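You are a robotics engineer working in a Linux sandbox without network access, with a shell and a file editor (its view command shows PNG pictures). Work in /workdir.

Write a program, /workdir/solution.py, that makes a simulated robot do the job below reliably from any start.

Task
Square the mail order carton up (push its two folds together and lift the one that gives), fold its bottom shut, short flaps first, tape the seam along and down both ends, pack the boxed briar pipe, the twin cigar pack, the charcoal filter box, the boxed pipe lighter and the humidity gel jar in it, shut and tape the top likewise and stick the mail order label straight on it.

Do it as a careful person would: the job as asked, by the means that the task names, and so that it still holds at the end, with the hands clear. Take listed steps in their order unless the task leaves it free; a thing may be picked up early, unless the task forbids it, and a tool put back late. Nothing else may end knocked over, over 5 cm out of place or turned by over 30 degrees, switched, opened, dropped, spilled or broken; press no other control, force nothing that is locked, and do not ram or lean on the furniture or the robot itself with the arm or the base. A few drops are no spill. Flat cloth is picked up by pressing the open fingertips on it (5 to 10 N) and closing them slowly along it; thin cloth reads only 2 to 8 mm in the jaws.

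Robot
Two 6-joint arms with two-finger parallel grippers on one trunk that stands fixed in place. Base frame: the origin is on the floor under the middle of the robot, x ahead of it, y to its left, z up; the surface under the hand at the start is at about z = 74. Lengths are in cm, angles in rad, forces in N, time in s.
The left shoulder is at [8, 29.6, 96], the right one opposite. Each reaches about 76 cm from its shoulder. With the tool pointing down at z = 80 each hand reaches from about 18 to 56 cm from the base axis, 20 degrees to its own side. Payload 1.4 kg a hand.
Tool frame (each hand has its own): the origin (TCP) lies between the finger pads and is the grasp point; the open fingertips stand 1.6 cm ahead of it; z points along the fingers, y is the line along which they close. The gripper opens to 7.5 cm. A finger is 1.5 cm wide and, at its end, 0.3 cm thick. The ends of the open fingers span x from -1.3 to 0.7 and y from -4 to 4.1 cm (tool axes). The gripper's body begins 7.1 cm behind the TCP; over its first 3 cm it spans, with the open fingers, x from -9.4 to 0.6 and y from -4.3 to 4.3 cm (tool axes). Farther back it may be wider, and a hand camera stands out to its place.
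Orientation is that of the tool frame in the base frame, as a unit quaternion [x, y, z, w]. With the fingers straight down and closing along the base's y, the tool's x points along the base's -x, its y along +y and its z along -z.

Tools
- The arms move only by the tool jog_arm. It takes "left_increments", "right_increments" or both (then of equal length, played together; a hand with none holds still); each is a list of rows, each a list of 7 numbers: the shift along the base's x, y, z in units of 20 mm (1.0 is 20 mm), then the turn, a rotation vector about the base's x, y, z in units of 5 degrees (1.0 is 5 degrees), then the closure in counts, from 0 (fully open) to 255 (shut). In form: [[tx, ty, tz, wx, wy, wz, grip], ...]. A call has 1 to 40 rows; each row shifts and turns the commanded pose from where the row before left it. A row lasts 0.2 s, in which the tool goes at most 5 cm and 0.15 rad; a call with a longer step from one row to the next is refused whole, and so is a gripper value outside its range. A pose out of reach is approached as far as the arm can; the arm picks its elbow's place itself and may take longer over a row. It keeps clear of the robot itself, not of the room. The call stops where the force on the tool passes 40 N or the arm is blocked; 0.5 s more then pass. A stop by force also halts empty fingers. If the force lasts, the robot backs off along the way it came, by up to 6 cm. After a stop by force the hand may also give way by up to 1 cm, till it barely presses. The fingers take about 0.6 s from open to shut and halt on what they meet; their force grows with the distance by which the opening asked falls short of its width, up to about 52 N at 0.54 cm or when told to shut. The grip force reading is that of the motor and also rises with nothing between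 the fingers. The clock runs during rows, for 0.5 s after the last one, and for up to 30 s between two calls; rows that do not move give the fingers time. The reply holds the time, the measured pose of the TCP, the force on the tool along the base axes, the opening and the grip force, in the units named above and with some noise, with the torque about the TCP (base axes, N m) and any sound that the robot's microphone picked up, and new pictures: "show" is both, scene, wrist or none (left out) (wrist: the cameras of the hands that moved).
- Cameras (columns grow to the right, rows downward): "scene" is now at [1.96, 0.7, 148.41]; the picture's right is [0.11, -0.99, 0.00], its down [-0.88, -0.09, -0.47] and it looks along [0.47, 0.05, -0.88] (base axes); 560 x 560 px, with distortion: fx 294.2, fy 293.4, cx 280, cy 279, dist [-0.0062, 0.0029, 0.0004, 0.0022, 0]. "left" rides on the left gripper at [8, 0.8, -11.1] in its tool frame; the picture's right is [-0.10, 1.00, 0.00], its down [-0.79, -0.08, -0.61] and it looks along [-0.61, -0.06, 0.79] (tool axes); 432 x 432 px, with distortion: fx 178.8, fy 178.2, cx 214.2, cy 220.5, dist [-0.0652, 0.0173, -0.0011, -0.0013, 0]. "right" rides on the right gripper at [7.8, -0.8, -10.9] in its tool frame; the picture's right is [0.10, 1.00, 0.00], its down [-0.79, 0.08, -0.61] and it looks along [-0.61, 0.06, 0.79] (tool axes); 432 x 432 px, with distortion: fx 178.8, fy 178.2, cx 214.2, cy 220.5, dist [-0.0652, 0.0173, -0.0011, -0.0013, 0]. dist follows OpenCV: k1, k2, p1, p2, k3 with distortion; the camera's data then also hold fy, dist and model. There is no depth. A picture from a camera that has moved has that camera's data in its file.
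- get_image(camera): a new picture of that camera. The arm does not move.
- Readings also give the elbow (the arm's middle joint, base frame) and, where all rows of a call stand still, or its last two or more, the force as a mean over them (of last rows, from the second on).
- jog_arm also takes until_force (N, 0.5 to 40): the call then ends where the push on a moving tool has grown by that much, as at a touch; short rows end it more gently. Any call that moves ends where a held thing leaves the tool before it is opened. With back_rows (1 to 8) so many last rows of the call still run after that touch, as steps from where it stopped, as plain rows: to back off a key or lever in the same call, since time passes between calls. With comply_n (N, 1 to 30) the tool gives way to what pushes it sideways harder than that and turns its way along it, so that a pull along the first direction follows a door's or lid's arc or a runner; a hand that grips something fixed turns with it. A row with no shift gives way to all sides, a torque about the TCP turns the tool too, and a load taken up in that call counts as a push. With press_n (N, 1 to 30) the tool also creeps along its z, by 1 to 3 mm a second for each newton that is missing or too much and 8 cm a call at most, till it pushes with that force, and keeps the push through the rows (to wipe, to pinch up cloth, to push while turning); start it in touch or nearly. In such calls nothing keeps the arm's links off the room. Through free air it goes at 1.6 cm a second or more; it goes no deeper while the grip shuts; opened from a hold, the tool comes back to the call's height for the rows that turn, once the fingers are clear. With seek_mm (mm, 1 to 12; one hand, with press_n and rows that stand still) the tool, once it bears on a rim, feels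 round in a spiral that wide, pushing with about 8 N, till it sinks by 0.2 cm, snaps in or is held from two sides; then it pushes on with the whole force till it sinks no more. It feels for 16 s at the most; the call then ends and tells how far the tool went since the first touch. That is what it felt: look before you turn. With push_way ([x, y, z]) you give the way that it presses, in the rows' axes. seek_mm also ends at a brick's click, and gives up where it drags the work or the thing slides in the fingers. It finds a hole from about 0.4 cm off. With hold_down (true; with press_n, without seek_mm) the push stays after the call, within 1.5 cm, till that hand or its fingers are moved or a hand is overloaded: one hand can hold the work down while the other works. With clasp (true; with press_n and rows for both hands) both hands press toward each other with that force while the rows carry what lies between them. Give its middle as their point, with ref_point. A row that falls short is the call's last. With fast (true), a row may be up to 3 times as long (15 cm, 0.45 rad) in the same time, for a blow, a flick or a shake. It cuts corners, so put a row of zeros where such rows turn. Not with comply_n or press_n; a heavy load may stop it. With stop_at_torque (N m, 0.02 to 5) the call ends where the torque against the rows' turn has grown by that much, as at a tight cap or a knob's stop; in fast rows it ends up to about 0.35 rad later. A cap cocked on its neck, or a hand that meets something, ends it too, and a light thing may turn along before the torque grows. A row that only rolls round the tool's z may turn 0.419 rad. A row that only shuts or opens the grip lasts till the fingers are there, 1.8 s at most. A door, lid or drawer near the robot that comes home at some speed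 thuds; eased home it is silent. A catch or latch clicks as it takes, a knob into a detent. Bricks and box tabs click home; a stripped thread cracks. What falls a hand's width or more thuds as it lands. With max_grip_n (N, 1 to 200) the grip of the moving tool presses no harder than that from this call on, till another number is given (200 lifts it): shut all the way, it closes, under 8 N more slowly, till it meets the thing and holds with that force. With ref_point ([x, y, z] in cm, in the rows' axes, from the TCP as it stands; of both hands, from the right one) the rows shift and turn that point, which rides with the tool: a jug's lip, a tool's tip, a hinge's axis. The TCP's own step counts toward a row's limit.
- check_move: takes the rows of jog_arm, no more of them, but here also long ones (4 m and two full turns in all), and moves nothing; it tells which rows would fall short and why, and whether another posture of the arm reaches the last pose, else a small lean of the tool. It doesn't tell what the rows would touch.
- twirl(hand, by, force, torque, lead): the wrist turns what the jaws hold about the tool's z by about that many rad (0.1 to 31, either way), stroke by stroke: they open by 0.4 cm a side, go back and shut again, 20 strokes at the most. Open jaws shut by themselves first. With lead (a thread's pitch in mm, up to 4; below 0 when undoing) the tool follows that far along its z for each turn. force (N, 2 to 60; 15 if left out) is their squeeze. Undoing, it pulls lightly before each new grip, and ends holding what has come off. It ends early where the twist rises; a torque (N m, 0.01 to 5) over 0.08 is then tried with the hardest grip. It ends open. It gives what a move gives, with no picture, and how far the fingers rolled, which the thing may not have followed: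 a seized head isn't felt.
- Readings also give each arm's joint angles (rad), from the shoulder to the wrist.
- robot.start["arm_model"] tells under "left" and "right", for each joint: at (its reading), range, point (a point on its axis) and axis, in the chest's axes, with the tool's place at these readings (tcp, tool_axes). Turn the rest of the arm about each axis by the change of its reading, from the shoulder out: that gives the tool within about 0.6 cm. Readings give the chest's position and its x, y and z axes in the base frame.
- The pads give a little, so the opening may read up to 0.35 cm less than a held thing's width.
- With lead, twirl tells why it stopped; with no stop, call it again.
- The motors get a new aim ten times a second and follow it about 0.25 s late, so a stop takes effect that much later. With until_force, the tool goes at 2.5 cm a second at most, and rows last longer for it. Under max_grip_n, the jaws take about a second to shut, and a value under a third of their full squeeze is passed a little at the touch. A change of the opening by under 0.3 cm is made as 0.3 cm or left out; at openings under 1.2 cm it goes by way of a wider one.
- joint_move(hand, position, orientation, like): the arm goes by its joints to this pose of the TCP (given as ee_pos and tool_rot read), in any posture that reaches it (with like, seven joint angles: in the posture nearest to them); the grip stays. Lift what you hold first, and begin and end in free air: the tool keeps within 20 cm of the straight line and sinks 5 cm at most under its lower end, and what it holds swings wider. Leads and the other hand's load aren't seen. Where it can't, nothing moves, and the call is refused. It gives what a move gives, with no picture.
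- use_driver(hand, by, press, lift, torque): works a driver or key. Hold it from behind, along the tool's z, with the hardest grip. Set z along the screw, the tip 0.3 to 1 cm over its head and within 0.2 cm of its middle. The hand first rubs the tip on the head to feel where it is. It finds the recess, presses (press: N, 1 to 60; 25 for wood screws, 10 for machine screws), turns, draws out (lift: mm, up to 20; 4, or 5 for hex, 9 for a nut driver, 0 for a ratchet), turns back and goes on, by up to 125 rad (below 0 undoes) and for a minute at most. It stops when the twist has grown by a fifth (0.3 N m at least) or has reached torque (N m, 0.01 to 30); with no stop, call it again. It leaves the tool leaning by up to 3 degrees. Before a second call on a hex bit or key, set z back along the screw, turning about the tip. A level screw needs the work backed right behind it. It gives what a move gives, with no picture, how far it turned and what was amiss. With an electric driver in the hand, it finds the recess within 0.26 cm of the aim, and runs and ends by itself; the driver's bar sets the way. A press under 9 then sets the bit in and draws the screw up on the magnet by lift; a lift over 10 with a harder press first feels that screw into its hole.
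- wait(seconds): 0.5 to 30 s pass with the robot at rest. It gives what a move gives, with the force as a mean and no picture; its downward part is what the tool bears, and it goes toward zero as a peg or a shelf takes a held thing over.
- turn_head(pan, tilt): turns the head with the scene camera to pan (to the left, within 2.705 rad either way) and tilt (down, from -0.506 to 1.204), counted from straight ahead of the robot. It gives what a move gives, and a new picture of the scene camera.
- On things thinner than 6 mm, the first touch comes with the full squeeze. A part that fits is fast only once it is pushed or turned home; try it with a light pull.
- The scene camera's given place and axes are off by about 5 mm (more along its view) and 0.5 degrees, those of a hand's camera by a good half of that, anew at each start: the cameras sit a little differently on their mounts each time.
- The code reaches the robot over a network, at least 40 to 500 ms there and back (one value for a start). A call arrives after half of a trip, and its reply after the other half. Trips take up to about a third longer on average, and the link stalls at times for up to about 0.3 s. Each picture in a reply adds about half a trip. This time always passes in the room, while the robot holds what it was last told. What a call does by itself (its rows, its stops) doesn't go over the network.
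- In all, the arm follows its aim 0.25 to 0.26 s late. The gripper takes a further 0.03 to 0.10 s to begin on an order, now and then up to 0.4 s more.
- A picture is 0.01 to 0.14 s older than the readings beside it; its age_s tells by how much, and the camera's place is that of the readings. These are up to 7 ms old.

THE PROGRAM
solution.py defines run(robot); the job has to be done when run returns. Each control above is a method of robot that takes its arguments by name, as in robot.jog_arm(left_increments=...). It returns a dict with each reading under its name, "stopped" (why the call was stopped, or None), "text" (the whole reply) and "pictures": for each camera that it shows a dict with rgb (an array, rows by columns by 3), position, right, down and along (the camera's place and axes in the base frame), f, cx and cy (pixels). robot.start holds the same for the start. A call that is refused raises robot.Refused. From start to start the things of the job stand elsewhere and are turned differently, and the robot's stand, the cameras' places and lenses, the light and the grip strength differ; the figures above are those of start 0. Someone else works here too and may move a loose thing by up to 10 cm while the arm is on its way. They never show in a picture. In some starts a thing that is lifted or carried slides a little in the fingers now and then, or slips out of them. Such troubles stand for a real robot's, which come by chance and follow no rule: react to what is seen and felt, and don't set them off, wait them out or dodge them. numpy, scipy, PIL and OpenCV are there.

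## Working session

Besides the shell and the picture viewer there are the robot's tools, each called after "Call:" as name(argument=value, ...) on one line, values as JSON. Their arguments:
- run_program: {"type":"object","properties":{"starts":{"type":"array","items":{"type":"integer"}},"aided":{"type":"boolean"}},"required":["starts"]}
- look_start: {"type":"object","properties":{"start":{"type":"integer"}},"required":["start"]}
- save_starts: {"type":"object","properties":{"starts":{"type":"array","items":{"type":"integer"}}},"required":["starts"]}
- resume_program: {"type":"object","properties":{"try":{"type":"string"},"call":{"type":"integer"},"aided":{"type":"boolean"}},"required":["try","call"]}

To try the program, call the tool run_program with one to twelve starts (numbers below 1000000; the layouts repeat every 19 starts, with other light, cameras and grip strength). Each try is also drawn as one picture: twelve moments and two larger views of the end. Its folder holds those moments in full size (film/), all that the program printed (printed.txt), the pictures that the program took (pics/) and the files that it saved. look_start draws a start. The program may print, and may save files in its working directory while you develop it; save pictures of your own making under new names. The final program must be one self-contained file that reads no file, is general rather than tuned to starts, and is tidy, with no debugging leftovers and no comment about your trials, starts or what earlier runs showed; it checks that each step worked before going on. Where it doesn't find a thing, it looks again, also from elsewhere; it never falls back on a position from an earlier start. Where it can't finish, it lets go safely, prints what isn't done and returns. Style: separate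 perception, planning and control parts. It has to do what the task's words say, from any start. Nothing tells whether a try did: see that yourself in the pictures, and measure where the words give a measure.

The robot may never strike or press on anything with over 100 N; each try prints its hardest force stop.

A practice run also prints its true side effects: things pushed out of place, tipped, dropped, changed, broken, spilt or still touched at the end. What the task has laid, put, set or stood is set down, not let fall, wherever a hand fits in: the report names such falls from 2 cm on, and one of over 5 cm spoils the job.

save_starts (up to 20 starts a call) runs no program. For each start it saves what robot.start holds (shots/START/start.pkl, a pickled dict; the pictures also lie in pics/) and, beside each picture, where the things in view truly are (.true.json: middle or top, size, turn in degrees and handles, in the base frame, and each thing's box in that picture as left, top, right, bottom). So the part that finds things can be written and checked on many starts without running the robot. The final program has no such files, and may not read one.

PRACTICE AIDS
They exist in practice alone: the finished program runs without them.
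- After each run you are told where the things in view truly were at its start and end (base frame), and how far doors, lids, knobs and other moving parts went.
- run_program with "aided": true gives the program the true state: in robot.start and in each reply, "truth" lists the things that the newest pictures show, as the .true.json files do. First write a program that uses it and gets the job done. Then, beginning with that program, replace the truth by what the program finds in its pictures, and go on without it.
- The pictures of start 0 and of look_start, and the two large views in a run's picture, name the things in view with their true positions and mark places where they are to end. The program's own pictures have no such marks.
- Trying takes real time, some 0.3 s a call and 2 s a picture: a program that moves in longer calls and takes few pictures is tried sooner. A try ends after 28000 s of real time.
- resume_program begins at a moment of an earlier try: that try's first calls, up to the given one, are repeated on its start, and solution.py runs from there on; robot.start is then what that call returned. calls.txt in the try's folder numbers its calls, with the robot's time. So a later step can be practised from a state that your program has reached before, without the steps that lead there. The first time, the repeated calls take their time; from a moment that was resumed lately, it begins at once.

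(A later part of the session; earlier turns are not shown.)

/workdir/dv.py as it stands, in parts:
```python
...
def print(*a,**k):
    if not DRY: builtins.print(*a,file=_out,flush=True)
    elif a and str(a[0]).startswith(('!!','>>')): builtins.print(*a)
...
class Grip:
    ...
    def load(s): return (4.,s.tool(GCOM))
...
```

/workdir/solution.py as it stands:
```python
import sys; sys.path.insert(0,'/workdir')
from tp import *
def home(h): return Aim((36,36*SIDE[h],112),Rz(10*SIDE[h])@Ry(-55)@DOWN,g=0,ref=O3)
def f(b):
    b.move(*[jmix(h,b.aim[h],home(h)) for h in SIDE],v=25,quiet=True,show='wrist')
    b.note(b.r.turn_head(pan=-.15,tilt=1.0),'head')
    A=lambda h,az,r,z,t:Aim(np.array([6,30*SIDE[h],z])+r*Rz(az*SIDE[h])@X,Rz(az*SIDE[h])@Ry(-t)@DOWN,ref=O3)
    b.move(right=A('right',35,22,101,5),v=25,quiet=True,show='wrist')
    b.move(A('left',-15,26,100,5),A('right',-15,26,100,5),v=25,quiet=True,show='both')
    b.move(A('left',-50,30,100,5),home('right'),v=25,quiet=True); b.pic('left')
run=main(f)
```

View /workdir/v/lay.png

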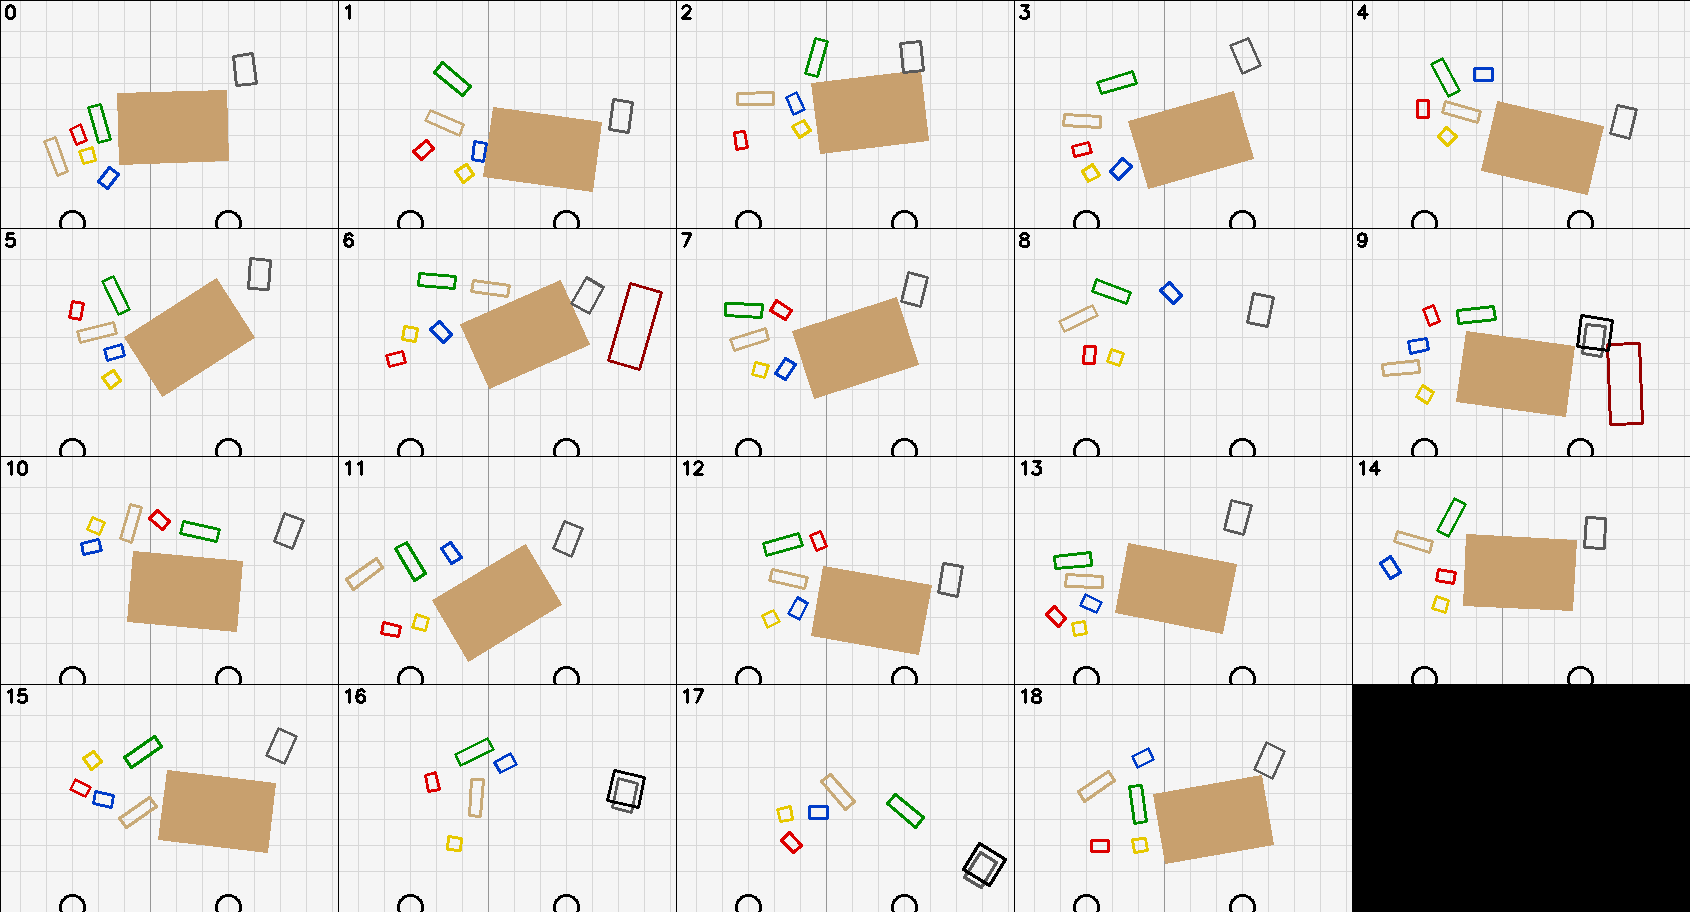

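```bash
cd /workdir && for n in 045 046 049 053 054; do echo "=== $n"; cat runs/${n}_*/solution.py; echo "--- out"; cut -c1-170 runs/${n}_*/out.txt | head -34; done
```

```text
=== 045
import sys; sys.path.insert(0,'/workdir')
from dv import *; import hand
def f(b):
    B=Bx((38,-12,92.7),10)
    a=nip('left',B.P(-8.5,8.6,8.5),2,B.yaw,skew=-45)
    b.move(right=jmix('right',b.aim['right'],Aim((36,-40,98),Rz(50)@Ry(-45)@DOWN,ref=O3)),tag='aside')
    b.move([b.aim['left'].by(Z),a.by(Z),a],v=8,tag='carry',show='scene'); b.angles()
    b.move(a.but(g=120),hold=3,quiet=True)
    b.move([a.by(B.D(-6,0,4)),B.near(0,60,out=7,skew=-70).by(3*Z)],tag='over',show='scene'); b.angles()
    B=seen(b,B); K=B.obs(left=70,right=70)
    N=lambda *a,**k:B.near(*a,skew=-70,**k)
    b.move([N(0,out=5),N(0)],v=8,tag='in'); b.move(N(0,255),hold=4,tag='shut',show='scene'); b.angles()
    Br=lambda ut,z,F=0:B.bridge('right',ut,4.4,z,F,slew=-10)
    b.move(right=[*jmix('right',b.aim['right'],Br(8,12)),Br(-7.4,9),Br(-7.4,4)],tag='bridge',show='both',obs=K); b.angles()
    b.move(right=Br(-7.4,1.5,6),v=5,tag='press',show='scene'); b.angles()
    b.move(right=Br(-7.4,0,9),v=5,tag='press',show='both'); b.angles()
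    for al in(20,40,55):
        b.move(N(al,D=5),v=5,tag=f'n{al}',show='scene'); b.angles()
    b.move(right=[Br(-7.4,4),Br(-6,12)],v=8,tag='off',show='scene'); b.angles()
    b.move(N(72,D=5),v=5,tag='n72',show='scene'); b.angles()
    W=lambda *a,**k:ramp(B,*a,**k)
    b.move(right=[*jmix('right',b.aim['right'],W(0,5,0,35,3,d=2).by(4*Z)),W(0,5,0,35,3,d=2)],tag='ramp',show='scene'); b.angles()
    for al,F,t,s in((10,8,35,3),(30,10,35,3),(50,10,30,2.5),(70,9,30,1.5),(90,9,30,1.5)):
        b.move(right=W(al,5,F,t,s),v=5,tag=f'f{al}',show='scene'); b.angles()
run=main(f,(28,84))
--- out
#85 aside    t=248 r [ 36.3 -40.   97.9] err [ 0.3  0.  -0.1] r [-0.  0. -0.] push [-1. -0.  2.] w 7.5 
#86 carry    t=251 l [ 45.   -2.5 102.1] err [ 0.  -0.3  0.9] r [-1. -1. -1.] push [ 0. -0. -2.] w 0.26 
   A lbf=74 rbf=85 lw=88 rw=88 [([29.5, -13.0, 87.6], -81.0, 90)] [([38.1, -11.6, 92.1], -81.0)]
#88 over     t=255 l [ 26.9   4.3 102. ] err [ 0.4 -0.2  0. ] r [ 1. -0.  1.] push [-2.  3.  3.] w 5.76 
   A lbf=74 rbf=85 lw=88 rw=88 [([29.5, -13.0, 87.6], -81.0, 90)] [([38.1, -11.6, 92.1], -81.0)]
#89 in       t=258 l [27.7 -1.8 98.6] err [-0.3  0.  -0.4] r [ 1. -0.  0.] push [-1.  2.  2.] w 5.76 
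#90 shut     t=260 l [27.7 -1.9 98.7] err [-0.3 -0.  -0.3] r [ 1. -0.  0.] push [-1.  3.  2.] w 0.26 
   A lbf=74 rbf=85 lw=88 rw=88 [([29.6, -13.0, 87.6], -81.0, 90)] [([38.2, -11.6, 92.1], -81.0)]
!! margin bridge right 9 18 -0.07 [ 43.7 -19.7 106.1] [-0.01, 0.44, 1.08, 1.61, 0.65, -1.56]
STOP bridge right hand out of reach, approached as far as the arm can: row 10 (row 10: joint 4 at its end (1 is at the shoulder); short by 1.7 cm and 0.052 rad)
#91 bridge   t=262 r [ 43. -28. 104.] err [0. 0. 0.] r [0. 0. 0.] push [ 0.  0. -0.] w 0.0 right hand out of reach, approached as far as the 
   A lbf=74 rbf=85 lw=88 rw=88 [([29.6, -13.0, 87.6], -81.0, 90)] [([38.2, -11.6, 92.1], -81.0)]
!! margin press right 0 21 0.06 [ 43.4 -20.5 104.8] [-0.02, 0.37, 1.23, 1.48, 0.67, -1.49]
#92 press    t=268 r [ 40.8 -13.3  92.7] err [-0.3 -2.1 -1.5] r [-4.  2. -3.] push [-1.  4. -3.] w 0.0 
   A lbf=98 rbf=81 lw=92 [([29.8, -12.9, 87.6], -80.0, 90)] [([38.3, -11.4, 92.1], -80.0)]
#93 press    t=269 r [ 40.6 -12.6  91.2] err [-0.6 -1.4 -1.5] r [-3.  2. -2.] push [-1.  2. -5.] w 0.0 
   A lbf=109 rbf=90 lw=92 [([29.8, -12.9, 87.6], -80.0, 90)] [([38.3, -11.4, 92.1], -80.0)]
#94 n20      t=271 l [29.5 -1.5 98. ] err [-0.6  0.  -0.7] r [1. 0. 0.] push [-2.  4. -2.] w 0.26 
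   A fbf=21 lbf=110 rbf=90 lw=92 [([29.9, -12.9, 87.6], -80.0, 90)] [([38.4, -11.5, 92.1], -80.0)]
#95 n40      t=272 l [31.1 -1.2 96.9] err [-0.8  0.1 -0.7] r [ 1.  0. -1.] push [-0.  2. -2.] w 0.26 
   A fbf=41 lbf=110 rbf=90 lw=92 [([29.9, -12.9, 87.6], -81.0, 90)] [([38.5, -11.5, 92.1], -81.0)]
#96 n55      t=274 l [32.1 -1.  95.7] err [-1.   0.1 -0.6] r [ 1.  1. -1.] push [ 1.  1. -2.] w 0.26 
   A fbf=56 lbf=110 rbf=90 lw=92 [([29.9, -12.9, 87.6], -81.0, 90)] [([38.5, -11.5, 92.1], -81.0)]
#97 off      t=277 r [ 41.4 -12.6 104.7] err [0.  0.1 0. ] r [ 0.  0. -0.] push [ 0.  0. -0.] w 0.0 
   A fbf=57 lbf=86 rbf=89 lw=92 [([29.9, -12.9, 87.6], -81.0, 90)] [([38.5, -11.5, 92.1], -81.0)]
#98 n72      t=278 l [33.3 -1.1 94.4] err [-0.6 -0.2 -0.2] r [ 0. -0. -2.] push [ 2. -0. -0.] w 0.26 
   A fbf=73 lbf=88 rbf=89 lw=92 [([30.6, -13.1, 87.6], -81.0, 90)] [([39.2, -11.7, 92.1], -81.0)]
#99 ramp     t=282 r [ 48.9 -15.  102.2] err [ 0.3 -0.  -0.5] r [ 0.  2. -0.] push [-1. -0.  2.] w 0.0 
   A fbf=73 lbf=88 rbf=89 lw=92 [([30.6, -13.1, 87.6], -81.0, 90)] [([39.2, -11.7, 92.1], -81.0)]
#100 f10      t=285 r [ 45.8 -15.5 101. ] err [-0. -0. -0.] r [ 1.  1. -0.] push [-4. -1. -6.] w 0.0 
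   A bbf=14 fbf=73 lbf=88 rbf=89 lw=92 [([30.6, -13.1, 87.6], -81.0, 90)] [([39.2, -11.7, 92.1], -81.0)]
#101 f30      t=286 r [ 41.9 -16.1  98.7] err [-1.2 -0.2 -1.4] r [-0.  5.  0.] push [-5. -1. -5.] w 0.0 
   A bbf=47 fbf=73 lbf=89 rbf=89 lw=92 [([30.6, -13.1, 87.6], -81.0, 90)] [([39.1, -11.7, 92.1], -81.0)]
#102 f50      t=288 r [ 40.2 -16.7  97. ] err [-0.6 -0.4 -1.1] r [-1.  4. -0.] push [-7. -1. -4.] w 0.0 
=== 046
import sys; sys.path.insert(0,'/workdir')
from tp import *
def f(b):
    B=Bx((38.2,-11.8,92.7),8)
    N=lambda *a,**k:B.near(*a,skew=-70,**k)
    W=lambda *a,**k:ramp(B,*a,**k)
    b.move(right=[W(60,5,2,30,1.5),W(40,5,0,30,1.5,d=2)],v=8,tag='off',show='scene'); b.angles()
    b.move(right=jmix('right',b.aim['right'],Aim((36,-40,98),Rz(30)@Ry(-45)@DOWN,ref=O3)),tag='aside',quiet=True)
    way=[N(42),N(42).by(1.2*Z)]; B=Bx((42,-9,92.7),52)
    b.move(way+[N(42).by(1.2*Z),N(42)],v=8,tag='turn',show='scene'); b.angles()
    b.move(N(40,150),hold=3,quiet=True); b.move([N(40,out=5),N(40,out=5).by(8*Z)],tag='out',show='scene'); b.angles()
    B=seen(b,B); K=B.obs(left=85,right=85,near=38,far=48)
    S=lambda z,F=0,v=0:ski(B,-6.5,v,z,F,lean=-20)
    b.move([*jmix('left',b.aim['left'],S(11,v=-.5)),S(8,v=-.5)],tag='ski',show='scene',obs=K); b.angles()
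    for z,F in((5,6),(3,13),(1,20),(.3,24)):
        b.move(S(z,F,-.5*z/6),v=5,tag='press',show='scene'); b.angles()
    fetch(b,np.array([32,-47.]),2,np.array([31,-49.]),28)
    T=Tp(b,B.C+.2*Z,B.yaw); T.off=O3
    b.move(right=jmix('right',b.aim['right'],T.A(20,-2,90),6),tag='ready',show='both')
    if not DRY: T.go(T.A(17,-5,90),'near')
run=main(f,(45,104))
--- out
#105 off      t=294 r [ 43.3 -16.3 100.9] err [-0.  -0.1  0.3] r [0. 0. 0.] push [ 1. -0. -1.] w 0.0 
   A bbf=47 fbf=75 lbf=89 rbf=89 lw=90 rw=90 [([29.6, -13.0, 87.6], -82.0, 90)] [([38.2, -11.8, 92.1], -82.0)]
#107 turn     t=301 l [30.4 -5.8 97.8] err [-0.2 -0.3  0.4] r [ 0. -0. -1.] push [ 1. -1.  0.] w 0.26 
   A bbf=46 fbf=40 lbf=88 rbf=88 lw=89 [([37.9, -15.2, 87.7], -38.0, 90)] [([43.3, -8.4, 92.1], -38.0)]
#109 out      t=304 l [ 26.4  -2.8 104.8] err [-0.1 -0.3 -0.7] r [ 1.  0. -0.] push [-3.  6.  3.] w 3.06 
   A bbf=46 fbf=40 lbf=88 rbf=88 lw=89 [([37.9, -15.3, 87.6], -38.0, 90)] [([43.2, -8.4, 92.1], -38.0)]
#110 ski      t=309 l [ 37.6  -5.  101.4] err [-0.2 -0.2  0.7] r [-0. -1. -1.] push [ 1. -1. -0.] w 0.0 
   A bbf=46 fbf=40 lbf=88 rbf=88 lw=89 [([37.9, -15.3, 87.6], -38.0, 90)] [([43.2, -8.4, 92.1], -38.0)]
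#111 press    t=311 l [37.6 -4.4 97.6] err [-0.2  0.3 -0.1] r [ 1.  1. -0.] push [ 1. -2. -6.] w 0.0 
   A bbf=54 fbf=55 lbf=89 rbf=88 lw=89 [([37.4, -15.8, 87.6], -38.0, 90)] [([42.8, -8.9, 92.1], -38.0)]
#112 press    t=313 l [37.9 -3.8 94.1] err [-0.1  0.8 -1.6] r [4. 2. 1.] push [ -0.  -1. -10.] w 0.0 
   A bbf=79 fbf=80 lbf=89 rbf=89 ftf=7 lw=88 [([37.2, -16.1, 87.6], -38.0, 90)] [([42.5, -9.3, 92.1], -38.0)]
#113 press    t=315 l [37.8 -3.6 93.6] err [-0.2  0.9 -0.1] r [4. 1. 1.] push [  1.  -4. -21.] w 0.0 
   A bbf=80 fbf=80 lbf=89 rbf=89 ftf=6 lw=88 [([37.2, -16.0, 87.6], -38.0, 90)] [([42.6, -9.2, 92.1], -38.0)]
#114 press    t=316 l [37.8 -3.4 93. ] err [-0.2  1.  -0. ] r [5. 1. 1.] push [  0.  -5. -25.] w 0.0 
   A bbf=83 fbf=81 lbf=89 rbf=90 ftf=6 lw=88 [([37.3, -15.9, 87.6], -38.0, 90)] [([42.6, -9.1, 92.1], -38.0)]
#117 shut     t=323 r [ 26.4 -49.   76.6] err [ 0.3 -0.1  0.3] r [-0. -1.  0.] push [ 0. -0. -2.] w 2.18 
   gun [31.2, -48.3, 76.9] 28.0 0 [[23.8, -54.2, 76.9]] []
#124 shut     t=341 r [ 27.3 -53.   76.7] err [ 0.6 -0.4  0.4] r [-1. -1. -0.] push [-1.  0.  0.] w 2.18 
#126 ready    t=351 r [ 58.9 -20.8  91. ] err [-0.1 -0.1  0.1] r [ 1.  0. -0.] push [ 0.  0. -1.] w 2.18 
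127 near roller [16.6 -0.9 -5.6] push [ 0.4 -0.3  0.1] rot [-2.  6. -1.] box [-0.  -0.8  0. ] -38.0 [81.8, 84.7] None None
=== 049
import sys; sys.path.insert(0,'/workdir')
from tp import *
def f(b):
    B=Bx((42.7,-9.0,92.7),52)
    b.move([ski2(B,-6.5,-3,.3,22,tilt=32)],v=5,tag='press',show='scene'); b.angles()
    B=seen(b,B); T=Tp(b,B.C+.2*Z,B.yaw); T.off=B.D(0,0,.3); A,go=T.A,T.go
    if DRY: go=lambda W,tag,v=4:b.move(right=W,tag=tag)
    go([A(13.9,-6.5,90),A(13.7,-6.5,90,7),A(13.7,-3,90,7,-1),A(13.7,-1.5,90,6,-1),A(13.9,-1,90,1,-1),A(13.9,2,90),A(11.5,2,90),A(11.3,1.2,90,0,8),A(3,1.2,80,1,9)],'top')
    b.move([ski2(B,-6.5,-3,.5),ski2(B,-6.5,-2,3),back(B,-3,6,3),back(B,-2,6,.3),back(B,-2,6,.2,20)],tag='back')
    T.off=B.D(0,1,.3)
    go([A(-2,1.2,70,1,9),A(-8,1.2,50,1,9),A(-11.5,1.2,40,.7,9)],'top')
    go([A(-11.8,1.2,38,0,1),A(-14.6,1,38,0,0),A(-14.6,-2.5,38,0,0)],'edge')
    go(A(-13.7,-3,38,-6,1),'wall')
    go(A(-13.7,-6.5,38,-7,1),'down')
    go(A(-13.7,-6.5,50,-6,0),'tilt')
    go(A(-13.7,-6.5,65,-5,0),'tilt')
    go([A(-13.7,-6.5,55),A(-17,-5,50),A(-17,5,50)],'off',8)
    Fl=T.G; c2=np.array([31,-49.])
    b.move(right=[A(-8,8,60),*jmix('right',A(-8,8,60),Fl.lying(c2,28,up=14),6)],tag='park',quiet=True)
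    b.move(right=Fl.lying(c2,28),v=8,quiet=True); b.load['right']=None
    b.move(right=Fl.lying(c2,28),quiet=True); b.move(right=Fl.lying(c2,28,0),hold=3,quiet=True)
    b.move([back(B,-2,6,.3),back(B,-6,9,6)],Fl.lying(c2,28,up=12),tag='up',quiet=True,show='scene')
    c=np.array([43,-9,87.6]); H=lambda psi,P=0,gap=0,z=87.6,g=None,be=25:hug((*c[:2],z),psi,P,gap,-15,be,g)
    l,r=H(90,0,7,g=0)
    b.move(jmix('left',b.aim['left'],l),jmix('right',b.aim['right'],r),tag='hug',show='both')
    b.move(*pairs([H(90),H(90,6)]),v=6,tag='align',show='scene'); b.angles()
    b.move(*pairs([H(90),H(90,0,3,g=110),H(20,0,3,be=20),H(20,be=20),H(20,8,be=20)]),v=8,w=45,tag='hug',show='scene'); b.angles()
    b.move(*pairs([H(20,8,z=90,be=20),H(40,8,z=94),H(65,8,z=94.5),H(90,8,z=92.5),H(110,8,z=88.5,be=20),H(110,8,z=86.5,be=20)]),v=8,tag='roll',show='scene'); b.angles()
    b.move(*pairs([H(110,z=86.5,be=20),H(110,0,3,z=86.5,be=20),H(65,0,3),H(20,0,3,be=20),H(20,be=20),H(20,8,be=20)]),v=8,w=45,tag='hug',show='scene'); b.angles()
    b.move(*pairs([H(20,8,z=90,be=20),H(40,8,z=91),H(65,8,z=90),H(90,8,z=87),H(110,8,z=81.5,be=20),H(110,8,z=79.2,be=20)]),v=8,tag='roll',show='scene'); b.angles()
    b.move(*pairs([H(110,z=79.2,be=20),H(110,0,3,z=80,be=20),H(90,0,6,z=90)]),tag='off',show='scene'); b.angles()
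run=main(f,(46,127))
--- out
#128 press    t=355 l [35.1 -6.7 92.7] err [-0.6  0.6 -0.3] r [ 1.  3. -1.] push [  1.  -2. -24.] w 0.0 
   A bbf=85 fbf=90 lbf=90 rbf=90 lw=88 [([37.1, -16.2, 87.6], -38.0, 90)] [([42.4, -9.3, 92.1], -38.0)]
130 top roller [ 2.2 -0.5  1.2] push [-0.4 -1.  -8.7] rot [-0.  2. -1.] box [ 0.1 -0.1  0. ] -38.0 [90.3, 89.7] rip, rip, rip None
#131 back     t=372 l [44.3 -3.2 92.8] err [-0.2  0.1 -0.1] r [ 1.  1. -1.] push [  1.  -1. -20.] w 0.0 
132 top roller [-10.8  -0.7   1.1] push [-2.8 -2.7 -6.1] rot [-3. -1. -2.] box [0.  0.1 0. ] -38.0 [90.3, 89.7] rip, rip, rip, rip, rip, rip None
133 edge roller [-14.4   0.1  -1.9] push [-2.3 -3.4  1.7] rot [-2.  0. -2.] box [0.  0.1 0. ] -38.0 [90.3, 89.7] None None
134 wall roller [-14.   -0.2  -2.7] push [ 5.6 -0.1 -0.8] rot [-2.  0. -1.] box [0.  0.1 0. ] -38.0 [90.3, 89.7] rip None
135 down roller [-13.9   0.   -5.9] push [ 6.4 -0.7 -0.8] rot [-1.  0. -2.] box [0.1 0.2 0. ] -38.0 [90.3, 89.7] rip None
136 tilt roller [-14.    0.3  -6.2] push [ 4.9 -1.8  0.3] rot [-1.  1. -2.] box [0.1 0.2 0. ] -38.0 [90.3, 89.7] snap None
137 tilt roller [-14.7   1.3  -4.7] push [ 4.  -4.   0.4] rot [-2.  2. -3.] box [0.  0.3 0. ] -38.0 [90.3, 89.7] None None
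138 off roller [-17.   -0.2   4.5] push [-1.8 -4.1  2.8] rot [-2.  0. -4.] box [0.  0.3 0. ] -38.0 [90.2, 89.7] None None
#145 hug      t=417 l [46.9  6.  88. ] err [-0.2 -0.2  0.4] r [-0. -1. -1.] push [ 2. -1. -1.] w 7.48 
#145 hug      t=417 r [ 39.3 -24.4  87.7] err [ 0.3 -0.2  0.1] r [-1.  0. -0.] push [-2. -0.  1.] w 7.46 
#146 align    t=420 l [45.1 -0.4 87. ] err [-0.2  0.2 -0.6] r [-0.  0. -1.] push [ 1. -8. -0.] w 7.48 
#146 align    t=420 r [ 40.8 -17.4  87.4] err [ 0.1  0.  -0.2] r [-1.  0. -0.] push [-0.  5.  1.] w 7.46 
   A bbf=90 fbf=90 lbf=90 rbf=90 rw=88 [([40.3, -16.4, 87.6], -15.0, 90)] [([42.6, -8.0, 92.1], -15.0)]
#147 hug      t=425 l [45.2 -0.6 88.2] err [-0.  -0.   0.6] r [ 0. -1. -1.] push [-1. -8.  1.] w 4.29 
#147 hug      t=425 r [ 40.8 -17.6  88. ] err [ 0.1 -0.2  0.4] r [ 0. -1. -1.] push [ 2.  9. -2.] w 4.22 
   A bbf=90 fbf=90 lbf=90 rbf=90 lw=88 rw=88 [([40.3, -16.4, 87.6], -15.0, 90)] [([42.6, -8.1, 92.1], -15.0)]
#148 roll     t=429 l [45.8 -2.4 95.7] err [ 0.5 -1.8  9.2] r [-14.  -5.   0.] push [  6.  -7. -13.] w 4.2 
#148 roll     t=429 r [ 40.6 -16.7  86.5] err [-0.2  0.7  0. ] r [-1.  0.  1.] push [-1.  2.  2.] w 4.25 
   A bbf=90 fbf=90 lbf=90 rbf=90 ftf=2 lw=88 rw=88 [([40.3, -15.5, 87.6], -13.0, 90)] [([42.2, -7.1, 92.1], -13.0)]
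#149 hug      t=435 l [43.9 -2.3 88. ] err [-1.4 -1.7  0.4] r [-0. -1. -3.] push [ 0. -0.  1.] w 4.29 
#149 hug      t=435 r [ 40.4 -16.3  87.6] err [-0.3  1.1 -0. ] r [0. 0. 1.] push [-1. -1. -1.] w 4.25 
   A bbf=90 fbf=90 lbf=90 rbf=90 rw=88 [([42.3, -6.8, 91.5], -6.0, 180)] [([42.8, -2.4, 82.9], -6.0)]
STOP roll stopped in row 18 (right hand): the arm was blocked (forearm on something outside); the commanded pose is now the measured one
#150 roll     t=439 l [43.6 -2.5 82.3] err [0. 0. 0.] r [0. 0. 0.] push [0. 0. 0.] w 4.29 stopped in row 18 (right hand): the arm was blocke
#150 roll     t=439 r [ 40.7 -16.1  82.8] err [0. 0. 0.] r [0. 0. 0.] push [-0. -0.  0.] w 4.25 stopped in row 18 (right hand): the arm was blocke
   A bbf=90 fbf=90 lbf=90 rbf=90 lw=88 rw=88 [([42.3, -9.4, 91.5], -4.0, 180)] []
STOP off stopped in row 3 (right hand): the arm was blocked (forearm on something outside); the commanded pose is now the measured one
#151 off      t=440 l [45.6 -1.6 82.1] err [0. 0. 0.] r [0. 0. 0.] push [-0.  0.  0.] w 4.27 stopped in row 3 (right hand): the arm was blocked
#151 off      t=440 r [ 42.3 -16.8  82.9] err [0. 0. 0.] r [0. 0. 0.] push [ 0.  0. -0.] w 4.25 stopped in row 3 (right hand): the arm was blocked
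   A bbf=90 fbf=90 lbf=90 rbf=90 rw=88 [([42.3, -9.4, 91.5], -4.0, 180)] []
=== 053
import sys; sys.path.insert(0,'/workdir')
from tp import *
def f(b):
    B=Bx((42.5,-9.1,92.7),52); K=B.obs(near=90,far=90,left=90,right=90)
    b.move(jmix('left',b.aim['left'],Aim((36,28,95),Ry(-30)@DOWN)),quiet=True); d=Rz(-8)@X; p=np.array([48.9,-35.1,82])-3.5*d
    b.move(right=jmix('right',b.aim['right'],flat(p-4*d+2*Z,-8,30,130),6),tag='before')
    b.move(right=[flat(p,-8,30),flat(p,-8,30,255)],v=5,hold=4,tag='shut',show='both'); lab(b)
    for x,z in((.7,2),(1.8,4),(3,6),(4,8),(5,11)):
        b.move(right=flat(p+x*d+z*Z,-8,35),v=4,tag='peel',show='both'); lab(b); print(b.T['label feeder']['centre'],b.rep['right_force'])
    b.move(right=[flat(p+2*d+20*Z,-8,25),flat(B.P(-3.5,4.2,9),-38,25)],tag='over',show='both'); lab(b)
    b.move(right=flat(B.P(-3,4.2,4),-38,33),v=4,tag='down',show='both'); lab(b)
    b.move(right=flat(B.P(-3.5,4.2,1.8),-38,33),v=4,tag='down',show='both'); lab(b)
    b.move(right=flat(B.P(-3.5,4.2,2.2),-38,33,200),hold=4,tag='open',show='both'); lab(b)
    b.move(right=flat(B.P(-8,4.2,4),-38,33),v=4,tag='out',show='both'); lab(b)
    W=lambda u,z,F=0:flat(B.P(u,4.2,z),-38,55,255,F=-F*Z,skew=15)
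    b.move(right=[W(-8,6),W(4,6),W(4,.2),W(4,.2,7)],tag='press',show='both'); lab(b)
    b.move(right=[W(-5,.2,7),W(-5,.2),W(-9,6)],v=5,tag='wipe',show='both'); lab(b); B=seen(b,B)
    def tw(B,z,gap=0): return [Aim(B.P(0,8.7+gap,z),Rz(-15)@Ry(-25)@Rx(-45)@DOWN,g=255),Aim(B.P(-10,-8.7-gap,z),Rz(20)@Ry(-20)@Rx(35)@DOWN,g=255)]
    l,r=tw(B,3,3)
    b.move(right=jmix('right',b.aim['right'],r),quiet=True); b.move(jmix('left',b.aim['left'],l),quiet=True)
    b.move(*pairs([tw(B,-2,3),tw(B,-2)]),v=8,quiet=True)
    B=Bx((38,-9,92.7),22)
    b.move(*tw(B,-2),v=6,tag='turn',show='scene',quiet=True); b.angles()
    B=seen(b,B)
    H=lambda *a,**k:tongs(B,*a,hy=(B.yaw,B.yaw),lean=(5,35),**k)
    b.move(*pairs([tw(B,-2,2),tw(B,4,2),H(-5,97,0,3),H(-5,84.8,0,3),H(-5,84.8),H(-5,84.8,11)]),v=12,quiet=True)
    way=[H(-2,90,11)]; B=Bx((38,-12,92.7),8)
    b.move(*pairs(way+[H(0,93,11),H(0,88.5,11)]),v=6,tag='hang',show='scene',quiet=True); b.angles(); lab(b)
    b.move(*pairs([H(0,88.5),H(0,88.5,0,2),H(0,82.7,0,2),H(0,82.7),H(0,82.7,9)]),v=8,tag='clasp',show='scene'); b.angles()
    for W in([(1,85.5),(2,88)],[(3,86),(2,84)],[(0,82)]):
        b.move(*pairs([H(*x,9) for x in W]),v=5,tag='roll',show='scene',quiet=True); b.angles()
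    b.move(*pairs([H(0,82),H(0,82,0,3),H(0,95,0,6)]),tag='off',show='scene',quiet=True); b.angles()
run=main(f,(49,144))
--- out
#146 before   t=426 r [ 41.7 -34.3  84.1] err [ 0.3 -0.2  0.1] r [ 1.  0. -0.] push [-2. -0.  2.] w 3.65 
#147 shut     t=429 r [ 46.  -34.6  83.2] err [0.5 0.  1.2] r [-1. -3.  1.] push [ 4. -0. -3.] w 0.02 
   label [{'centre': [49.7, -35.2, 82.5], 'size': [7.6, 11.4, 0.0], 'yaw': -98.0, 'tilt': 0, 'foot_top_z': [81.5, 83.4]}] None
#148 peel     t=431 r [ 46.  -34.6  83.6] err [-0.2  0.1 -0.4] r [1. 0. 1.] push [ 0. -1. -0.] w 0.02 
   label [{'centre': [49.5, -35.2, 82.8], 'size': [7.6, 11.4, 0.0], 'yaw': -98.0, 'tilt': 2, 'foot_top_z': [81.5, 84.0]}] None
[51.5, -35.4, 77.7] [-2.3, 0.5, -0.3]
#149 peel     t=432 r [ 47.  -34.8  85.6] err [-0.2  0.1 -0.4] r [1. 1. 1.] push [ 1. -1. -1.] w 0.02 
   label [{'centre': [50.4, -35.4, 83.7], 'size': [7.6, 11.4, 0.0], 'yaw': -98.0, 'tilt': 22, 'foot_top_z': [81.5, 86.0]}] None
[51.5, -35.4, 77.7] [-0.6, -0.2, -4.5]
#150 peel     t=434 r [ 48.1 -34.9  87.5] err [-0.3  0.1 -0.5] r [0. 1. 1.] push [ 0. -1. -0.] w 0.02 
   label [{'centre': [51.1, -35.4, 84.7], 'size': [7.6, 11.4, 0.0], 'yaw': -98.0, 'tilt': 34, 'foot_top_z': [81.5, 87.9]}] None
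[51.5, -35.4, 77.7] [0.0, -1.2, -4.8]
#151 peel     t=435 r [ 49.2 -35.2  89.4] err [-0.2  0.  -0.6] r [1. 1. 1.] push [-1. -1.  1.] w 0.02 
   label [{'centre': [51.4, -35.5, 85.6], 'size': [7.6, 11.4, 0.0], 'yaw': -98.0, 'tilt': 49, 'foot_top_z': [81.5, 89.8]}] None
[51.5, -35.4, 77.7] [-0.7, -0.3, -3.0]
#152 peel     t=437 r [ 50.4 -35.3  92.3] err [ 0.  -0.  -0.7] r [0. 1. 1.] push [-4. -1.  2.] w 0.02 
   label [{'centre': [52.6, -35.7, 88.5], 'size': [7.6, 11.4, 0.0], 'yaw': -98.0, 'tilt': 49, 'foot_top_z': [84.3, 92.6]}] None
[51.5, -35.4, 77.7] [-0.2, -0.3, -2.6]
#153 over     t=441 r [ 42.4  -3.7 101.6] err [ 0.  -0.1 -0.1] r [0. 0. 1.] push [-2. -1.  0.] w 0.02 
   label [{'centre': [44.4, -5.7, 99.6], 'size': [7.6, 11.4, 0.0], 'yaw': -127.0, 'tilt': 38, 'foot_top_z': [96.4, 102.8]}] None
#154 down     t=443 r [42.9 -3.8 97.5] err [0.2 0.2 0.8] r [ 1. -1.  1.] push [-1. -1. -1.] w 0.02 
   label [{'centre': [45.2, -5.8, 95.9], 'size': [7.6, 11.4, 0.0], 'yaw': -127.0, 'tilt': 33, 'foot_top_z': [92.9, 98.9]}] None
#155 down     t=445 r [42.6 -3.7 95.2] err [ 0.3 -0.1  0.7] r [ 1. -0.  0.] push [-1. -0. -0.] w 0.02 
   label [{'centre': [45.5, -6.2, 94.8], 'size': [7.6, 11.4, 0.0], 'yaw': -127.0, 'tilt': 19, 'foot_top_z': [92.9, 96.6]}] None
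#156 open     t=447 r [42.6 -3.7 95.1] err [ 0.3 -0.1  0.2] r [ 1. -0.  0.] push [-3. -0.  0.] w 1.63 
   label [{'centre': [45.2, -6.0, 94.4], 'size': [7.6, 11.4, 0.0], 'yaw': -127.0, 'tilt': 13, 'foot_top_z': [92.9, 95.8]}] None
#157 out      t=449 r [38.8 -1.  96.7] err [ 0.1 -0.1  0. ] r [1. 0. 1.] push [-2. -1.  1.] w 1.63 
   label [{'centre': [41.9, -2.3, 95.2], 'size': [7.6, 11.4, 0.0], 'yaw': -116.0, 'tilt': 40, 'foot_top_z': [92.9, 97.6]}] None
#158 press    t=453 r [48.3 -8.3 93.9] err [ 0.1 -0.   1. ] r [ 0. -1.  0.] push [ 1. -0. -9.] w 0.02 
   label [{'centre': [51.7, -10.5, 94.3], 'size': [7.6, 11.4, 0.0], 'yaw': -128.0, 'tilt': 0, 'foot_top_z': [92.8, 95.9]}] None
#159 wipe     t=458 r [38.2 -0.4 98.9] err [ 0.2 -0.2  0.2] r [ 1. -0.  0.] push [-1. -0.  0.] w 0.02 
   label [{'centre': [41.2, -2.3, 96.9], 'size': [7.6, 11.4, 0.0], 'yaw': -127.0, 'tilt': 43, 'foot_top_z': [92.9, 100.8]}] None
   A bbf=90 fbf=90 lbf=90 rbf=90 ftf=-3 lw=88 rw=88 [([27.5, -4.2, 87.6], -69.0, 90)] [([35.6, -1.1, 92.1], -69.0)]
   A bbf=90 fbf=90 lbf=90 rbf=90 lw=88 rw=88 [([42.6, -15.2, 87.6], -74.0, 90)] [([51.0, -12.9, 92.1], -74.0)]
=== 054
import sys; sys.path.insert(0,'/workdir')
from tp import *
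def f(b):
    B=Bx((42.5,-9.1,92.7),52); K=B.obs(near=90,far=90,left=90,right=90)
    def tw(B,z,gap=0): return [Aim(B.P(0,8.7+gap,z),Rz(-15)@Ry(-25)@Rx(-45)@DOWN,g=255),Aim(B.P(-10,-8.7-gap,z),Rz(20)@Ry(-20)@Rx(35)@DOWN,g=255)]
    l,r=tw(B,3,3)
    b.move(right=jmix('right',b.aim['right'],r),quiet=True); b.move(jmix('left',b.aim['left'],l),quiet=True)
    b.move(*pairs([tw(B,-2,3),tw(B,-2)]),v=8,quiet=True)
    B=Bx((38,-9,92.7),22)
    b.move(*tw(B,-2),v=6,tag='turn',show='scene',quiet=True); b.angles()
    B=seen(b,B)
    H=lambda *a,**k:tongs(B,*a,hy=(B.yaw,B.yaw),lean=(5,35),**k)
    b.move(*pairs([tw(B,-2,2),tw(B,4,2),H(-5,97,0,3),H(-5,84.8,0,3),H(-5,84.8),H(-5,84.8,11)]),v=12,quiet=True)
    way=[H(-2,90,11)]; B=Bx((38,-12,92.7),8)
    b.move(*pairs(way+[H(0,93,11),H(0,88.5,11)]),v=6,tag='hang',show='scene',quiet=True); b.angles(); lab(b)
    b.move(*pairs([H(0,88.5),H(0,88.5,0,2),H(0,82.7,0,2),H(0,82.7),H(0,82.7,9)]),v=8,tag='clasp',show='scene'); b.angles()
    for W in([(1,85.5),(2,88)],[(3,86),(2,84)],[(0,82)]):
        b.move(*pairs([H(*x,9) for x in W]),v=5,tag='roll',show='scene',quiet=True); b.angles()
    b.move(*pairs([H(0,82),H(0,82,0,3),H(0,95,0,6)]),tag='off',show='scene',quiet=True); b.angles()
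run=main(f,(49,144))
--- out
   A bbf=90 fbf=90 lbf=90 lw=88 rw=88 [([30.8, -11.2, 87.6], -71.0, 90)] [([39.0, -8.3, 92.1], -71.0)]
   A fbf=90 lbf=90 rbf=90 lw=88 rw=88 [([43.9, -10.8, 90.9], -81.0, 142)] [([42.1, -11.1, 81.3], -81.0)]
   label [{'centre': [48.9, -35.1, 81.5], 'size': [7.6, 11.4, 0.0], 'yaw': -98.0, 'tilt': 0, 'foot_top_z': [81.4, 81.6]}] None
#151 clasp    t=442 l [36.1 -0.  83.2] err [-0.1 -0.6  0.5] r [-1. -0. -1.] push [ 2. -8. -0.] w 0.0 
#151 clasp    t=442 r [ 39.7 -24.1  82.6] err [-0.1  0.4 -0.1] r [2. 1. 0.] push [-2.  7.  0.] w 0.0 
   A lbf=90 rbf=90 lw=88 rw=88 [([55.0, -8.9, 79.3], -82.0, 90)] []
   A bbf=90 lbf=90 lw=88 rw=88 [([55.2, -9.1, 79.3], -84.0, 77)] []
   A lbf=90 rbf=90 lw=88 rw=88 [([56.8, -8.8, 79.6], -84.0, 88)] []
   A lbf=90 rbf=90 lw=88 rw=88 [([55.9, -9.1, 79.3], -83.0, 90)] []
   A rbf=90 lw=88 rw=88 [([55.9, -9.0, 79.2], -83.0, 90)] []
```

```bash
cd /workdir && cat mont.py && cat > /tmp/a.py <<'E'
import pickle,glob,cv2,numpy as np
ims=[]
for k in range(10):
    L=pickle.load(open(f'/workdir/runs/055_start{k}/log.pkl','rb'))
    p=L[2]['pictures']['scene']; im=p['rgb'][60:470].copy(); cv2.putText(im,f"{k} f{p['f']:.0f}",(5,20),0,.6,(255,255,0),2); ims.append(im)
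ims+= [ims[0]*0]*2
G=np.vstack([np.hstack(ims[i:i+4]) for i in range(0,12,4)])
cv2.imwrite('/workdir/v/a.png',cv2.resize(G,None,fx=.88,fy=.88,interpolation=cv2.INTER_AREA)[...,::-1])
E
python3 /tmp/a.py
```

```text
#!/usr/bin/env python3
"""mont.py RUN [cam] [cols] [scale] [crop x0,y0,x1,y1|-] [sel a:b|i,j,k] -> v/a.png"""
import sys,glob,pickle,cv2,numpy as np
def rundir(r):
    if r=='last': return sorted(glob.glob('/workdir/runs/*'),key=lambda p:(int(p.split('/')[-1].split('_')[0])))[-1]
    return glob.glob(f'/workdir/runs/{int(r):03d}_*')[0]
def pics(r,cam=None):
    L=pickle.load(open(rundir(r)+'/log.pkl','rb')); out=[]
    for i,d in enumerate(L):
        for c,p in (d.get('pictures') or {}).items():
            if cam in(None,'all') or c==cam or (cam=='wrist' and c!='scene'): out.append((i,c,d,p))
    return out
def grid(ims,cols,name='a'):
    h=max(i.shape[0] for i in ims); w=max(i.shape[1] for i in ims); cols=min(cols,len(ims))
    W=np.zeros((h*((len(ims)+cols-1)//cols),w*cols,3),np.uint8)
    for k,i in enumerate(ims): W[h*(k//cols):h*(k//cols)+i.shape[0],w*(k%cols):w*(k%cols)+i.shape[1]]=i
    cv2.imwrite(f'/workdir/v/{name}.png',W[:,:,::-1]); print(W.shape)
def label(im,t):
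    im=np.ascontiguousarray(im); cv2.putText(im,t,(3,14),0,0.5,(0,0,0),3); cv2.putText(im,t,(3,14),0,0.5,(255,255,0),1); return im
if __name__=='__main__':
    a=sys.argv[1:]+[None]*7
    P=pics(a[0],a[1]); cols=int(a[2] or 4); sc=float(a[3] or 1)
    if a[5] and a[5]!='-':
        P=eval(f'P[{a[5]}]') if ':' in a[5] else [P[int(k)] for k in a[5].split(',')]
    ims=[]
    for i,c,d,p in P:
        im=p['rgb']
        if a[4] and a[4]!='-' and (c=='scene' or a[1]!='all'):
            x0,y0,x1,y1=map(int,a[4].split(',')); im=im[y0:y1,x0:x1]
        im=cv2.resize(im,None,fx=sc,fy=sc,interpolation=cv2.INTER_CUBIC if sc>1 else cv2.INTER_AREA)
        ims.append(label(im,f"{i} {c[0]} {d['tag']}"))
    grid(ims,cols,a[6] or 'a')
```

View /workdir/v/a.png

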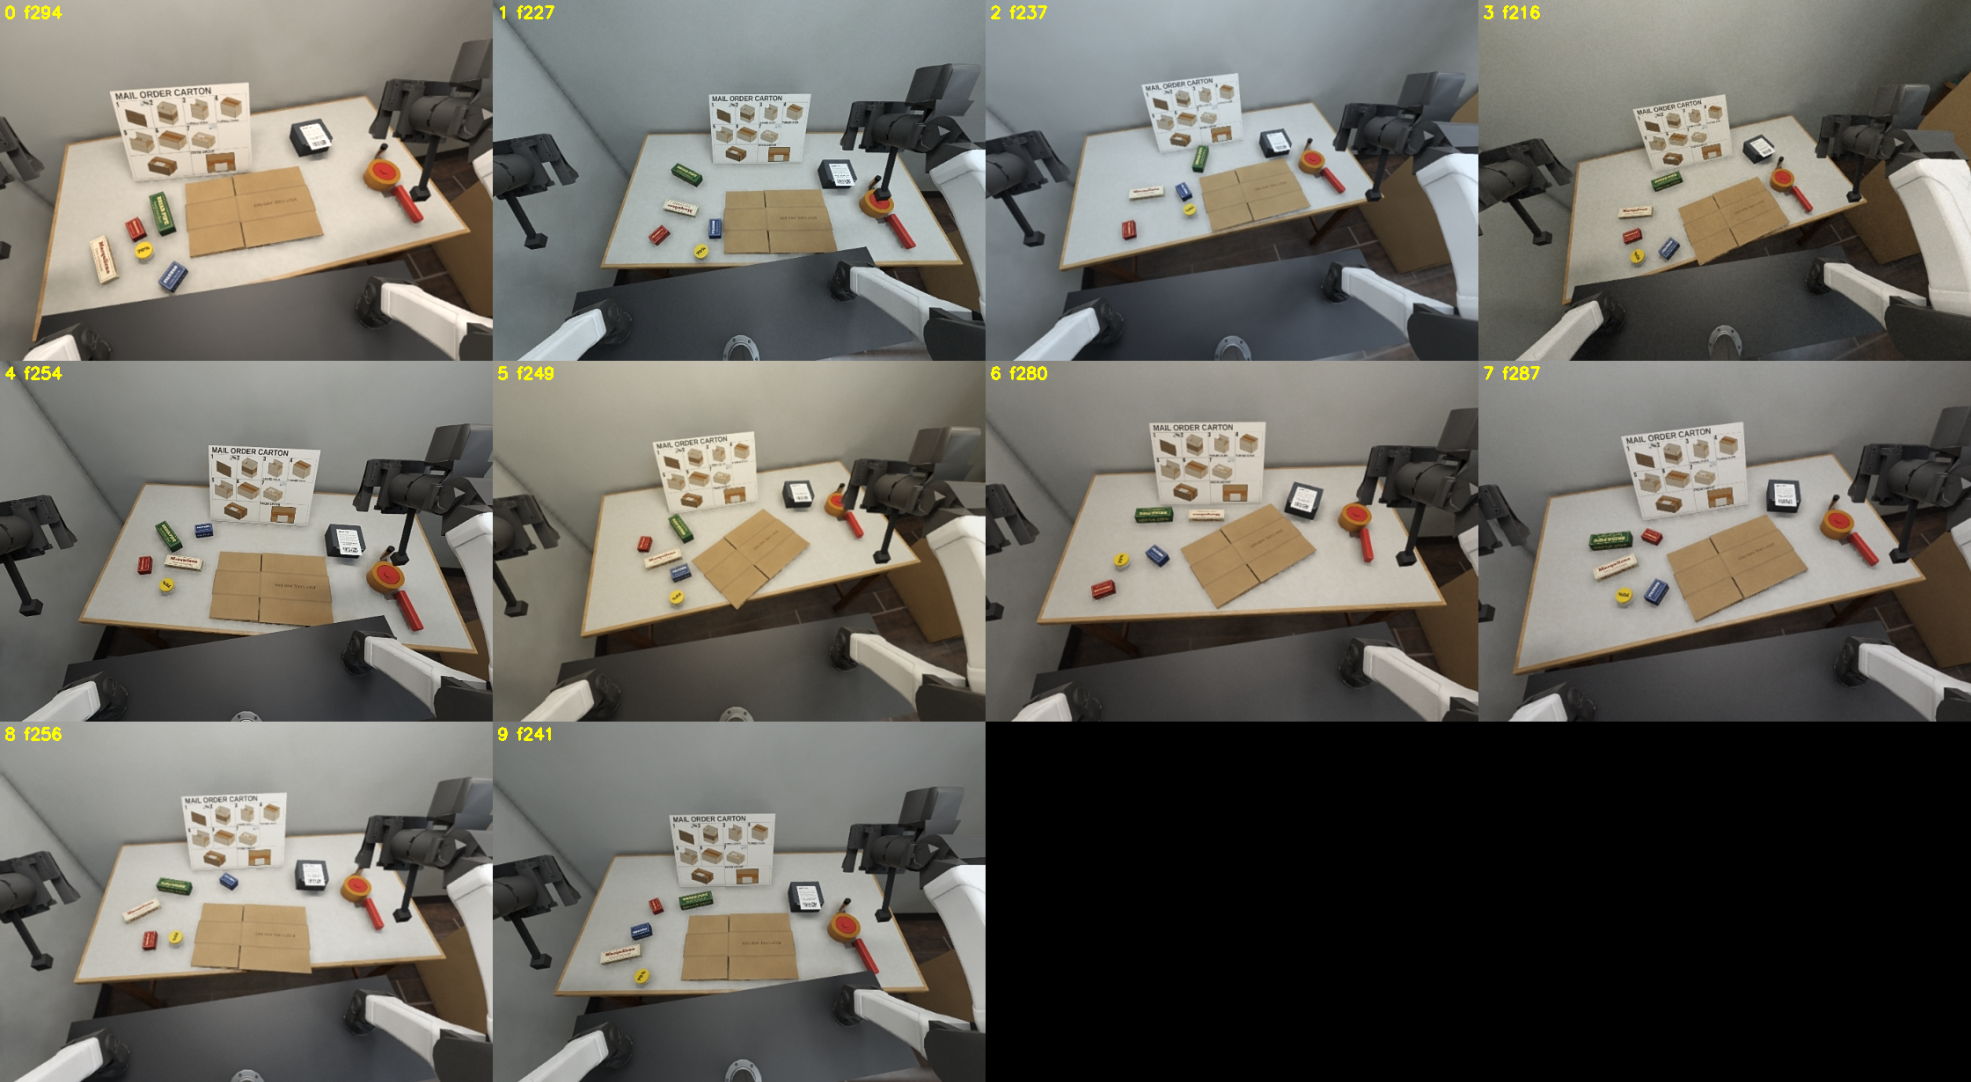

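```bash
cd /workdir && cat > /tmp/a.py <<'E'
import pickle,glob,cv2,numpy as np
L=pickle.load(open(f'/workdir/runs/055_start5/log.pkl','rb'))
for i,d in enumerate(L): print(i,d['tag'],list((d.get('pictures') or {}).keys()),len(d.get('truth',[])))
for t in L[2]['truth']: print({k:v for k,v in t.items()})
print()
for t in L[6]['truth'][:6]: print({k:v for k,v in t.items() if k in('name','box')})
ims=[]
for k in (1,5):
  L=pickle.load(open(f'/workdir/runs/055_start{k}/log.pkl','rb'))
  for i in (1,3,4,6):
    for c,p in L[i]['pictures'].items():
        if c!='scene': ims.append(p['rgb'])
G=np.vstack([np.hstack(ims[i:i+6]) for i in range(0,12,6)])
cv2.imwrite('/workdir/v/a.png',cv2.resize(G,None,fx=.7,fy=.7,interpolation=cv2.INTER_AREA)[...,::-1])
E
python3 /tmp/a.py
```

```text
0 start ['scene', 'right', 'left'] 16
1  ['right', 'left'] 9
2 head ['scene'] 9
3  ['right'] 11
4  ['scene', 'right', 'left'] 16
5  [] 15
6  ['left'] 15
{'name': 'boxed briar pipe', 'centre': [66.0, 13.5, 75.9], 'size': [14.0, 4.8, 3.8], 'yaw': 26.0, 'tilt': 0, 'foot_top_z': [74.0, 77.8]}
{'name': 'mail order carton inside', 'top': [41.6, -10.2, 82.8], 'size': [23.8, 15.8], 'yaw': -57.0}
{'name': 'twin cigar pack', 'centre': [51.7, 20.7, 75.3], 'size': [14.0, 4.4, 2.6], 'yaw': -76.0, 'tilt': 0, 'foot_top_z': [74.0, 76.6]}
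{'name': 'charcoal filter box', 'centre': [44.1, 13.9, 75.7], 'size': [7.0, 4.5, 3.5], 'yaw': -75.0, 'tilt': 0, 'foot_top_z': [74.0, 77.5]}
{'name': 'boxed pipe lighter', 'centre': [60.3, 28.6, 75.4], 'size': [6.5, 4.2, 2.8], 'yaw': -11.0, 'tilt': 0, 'foot_top_z': [74.0, 76.8]}
{'name': 'humidity gel jar', 'centre': [33.8, 15.0, 75.9], 'size': [4.9, 4.9, 3.9], 'yaw': 126.0, 'tilt': 0, 'foot_top_z': [74.0, 77.9]}
{'name': 'mail order label', 'centre': [74.2, -41.8, 81.5], 'size': [7.6, 11.4, 0.0], 'yaw': -95.0, 'tilt': 0, 'foot_top_z': [81.4, 81.6]}
{'name': 'mail order carton back bottom flap', 'centre': [46.8, -27.1, 75.2], 'handles': [[46.2, -32.4, 75.2]], 'moves': 'turns', 'axis': [0.55, -0.84, 0.0], 'pivot': [50.4, -24.7, 75.2], 'now': 0.0, 'shut_open': [90.0, 0.0]}
{'name': 'mail order carton back wall', 'centre': [54.7, -22.0, 75.2], 'moves': 'turns', 'axis': [-0.84, -0.55, 0.0], 'pivot': [61.5, -32.4, 75.0], 'now': 178.0, 'shut_open': [90.0, 0.0]}

{'name': 'mail order carton'}
{'name': 'boxed briar pipe'}
{'name': 'mail order carton inside'}
{'name': 'twin cigar pack'}
{'name': 'charcoal filter box'}
{'name': 'boxed pipe lighter'}
```

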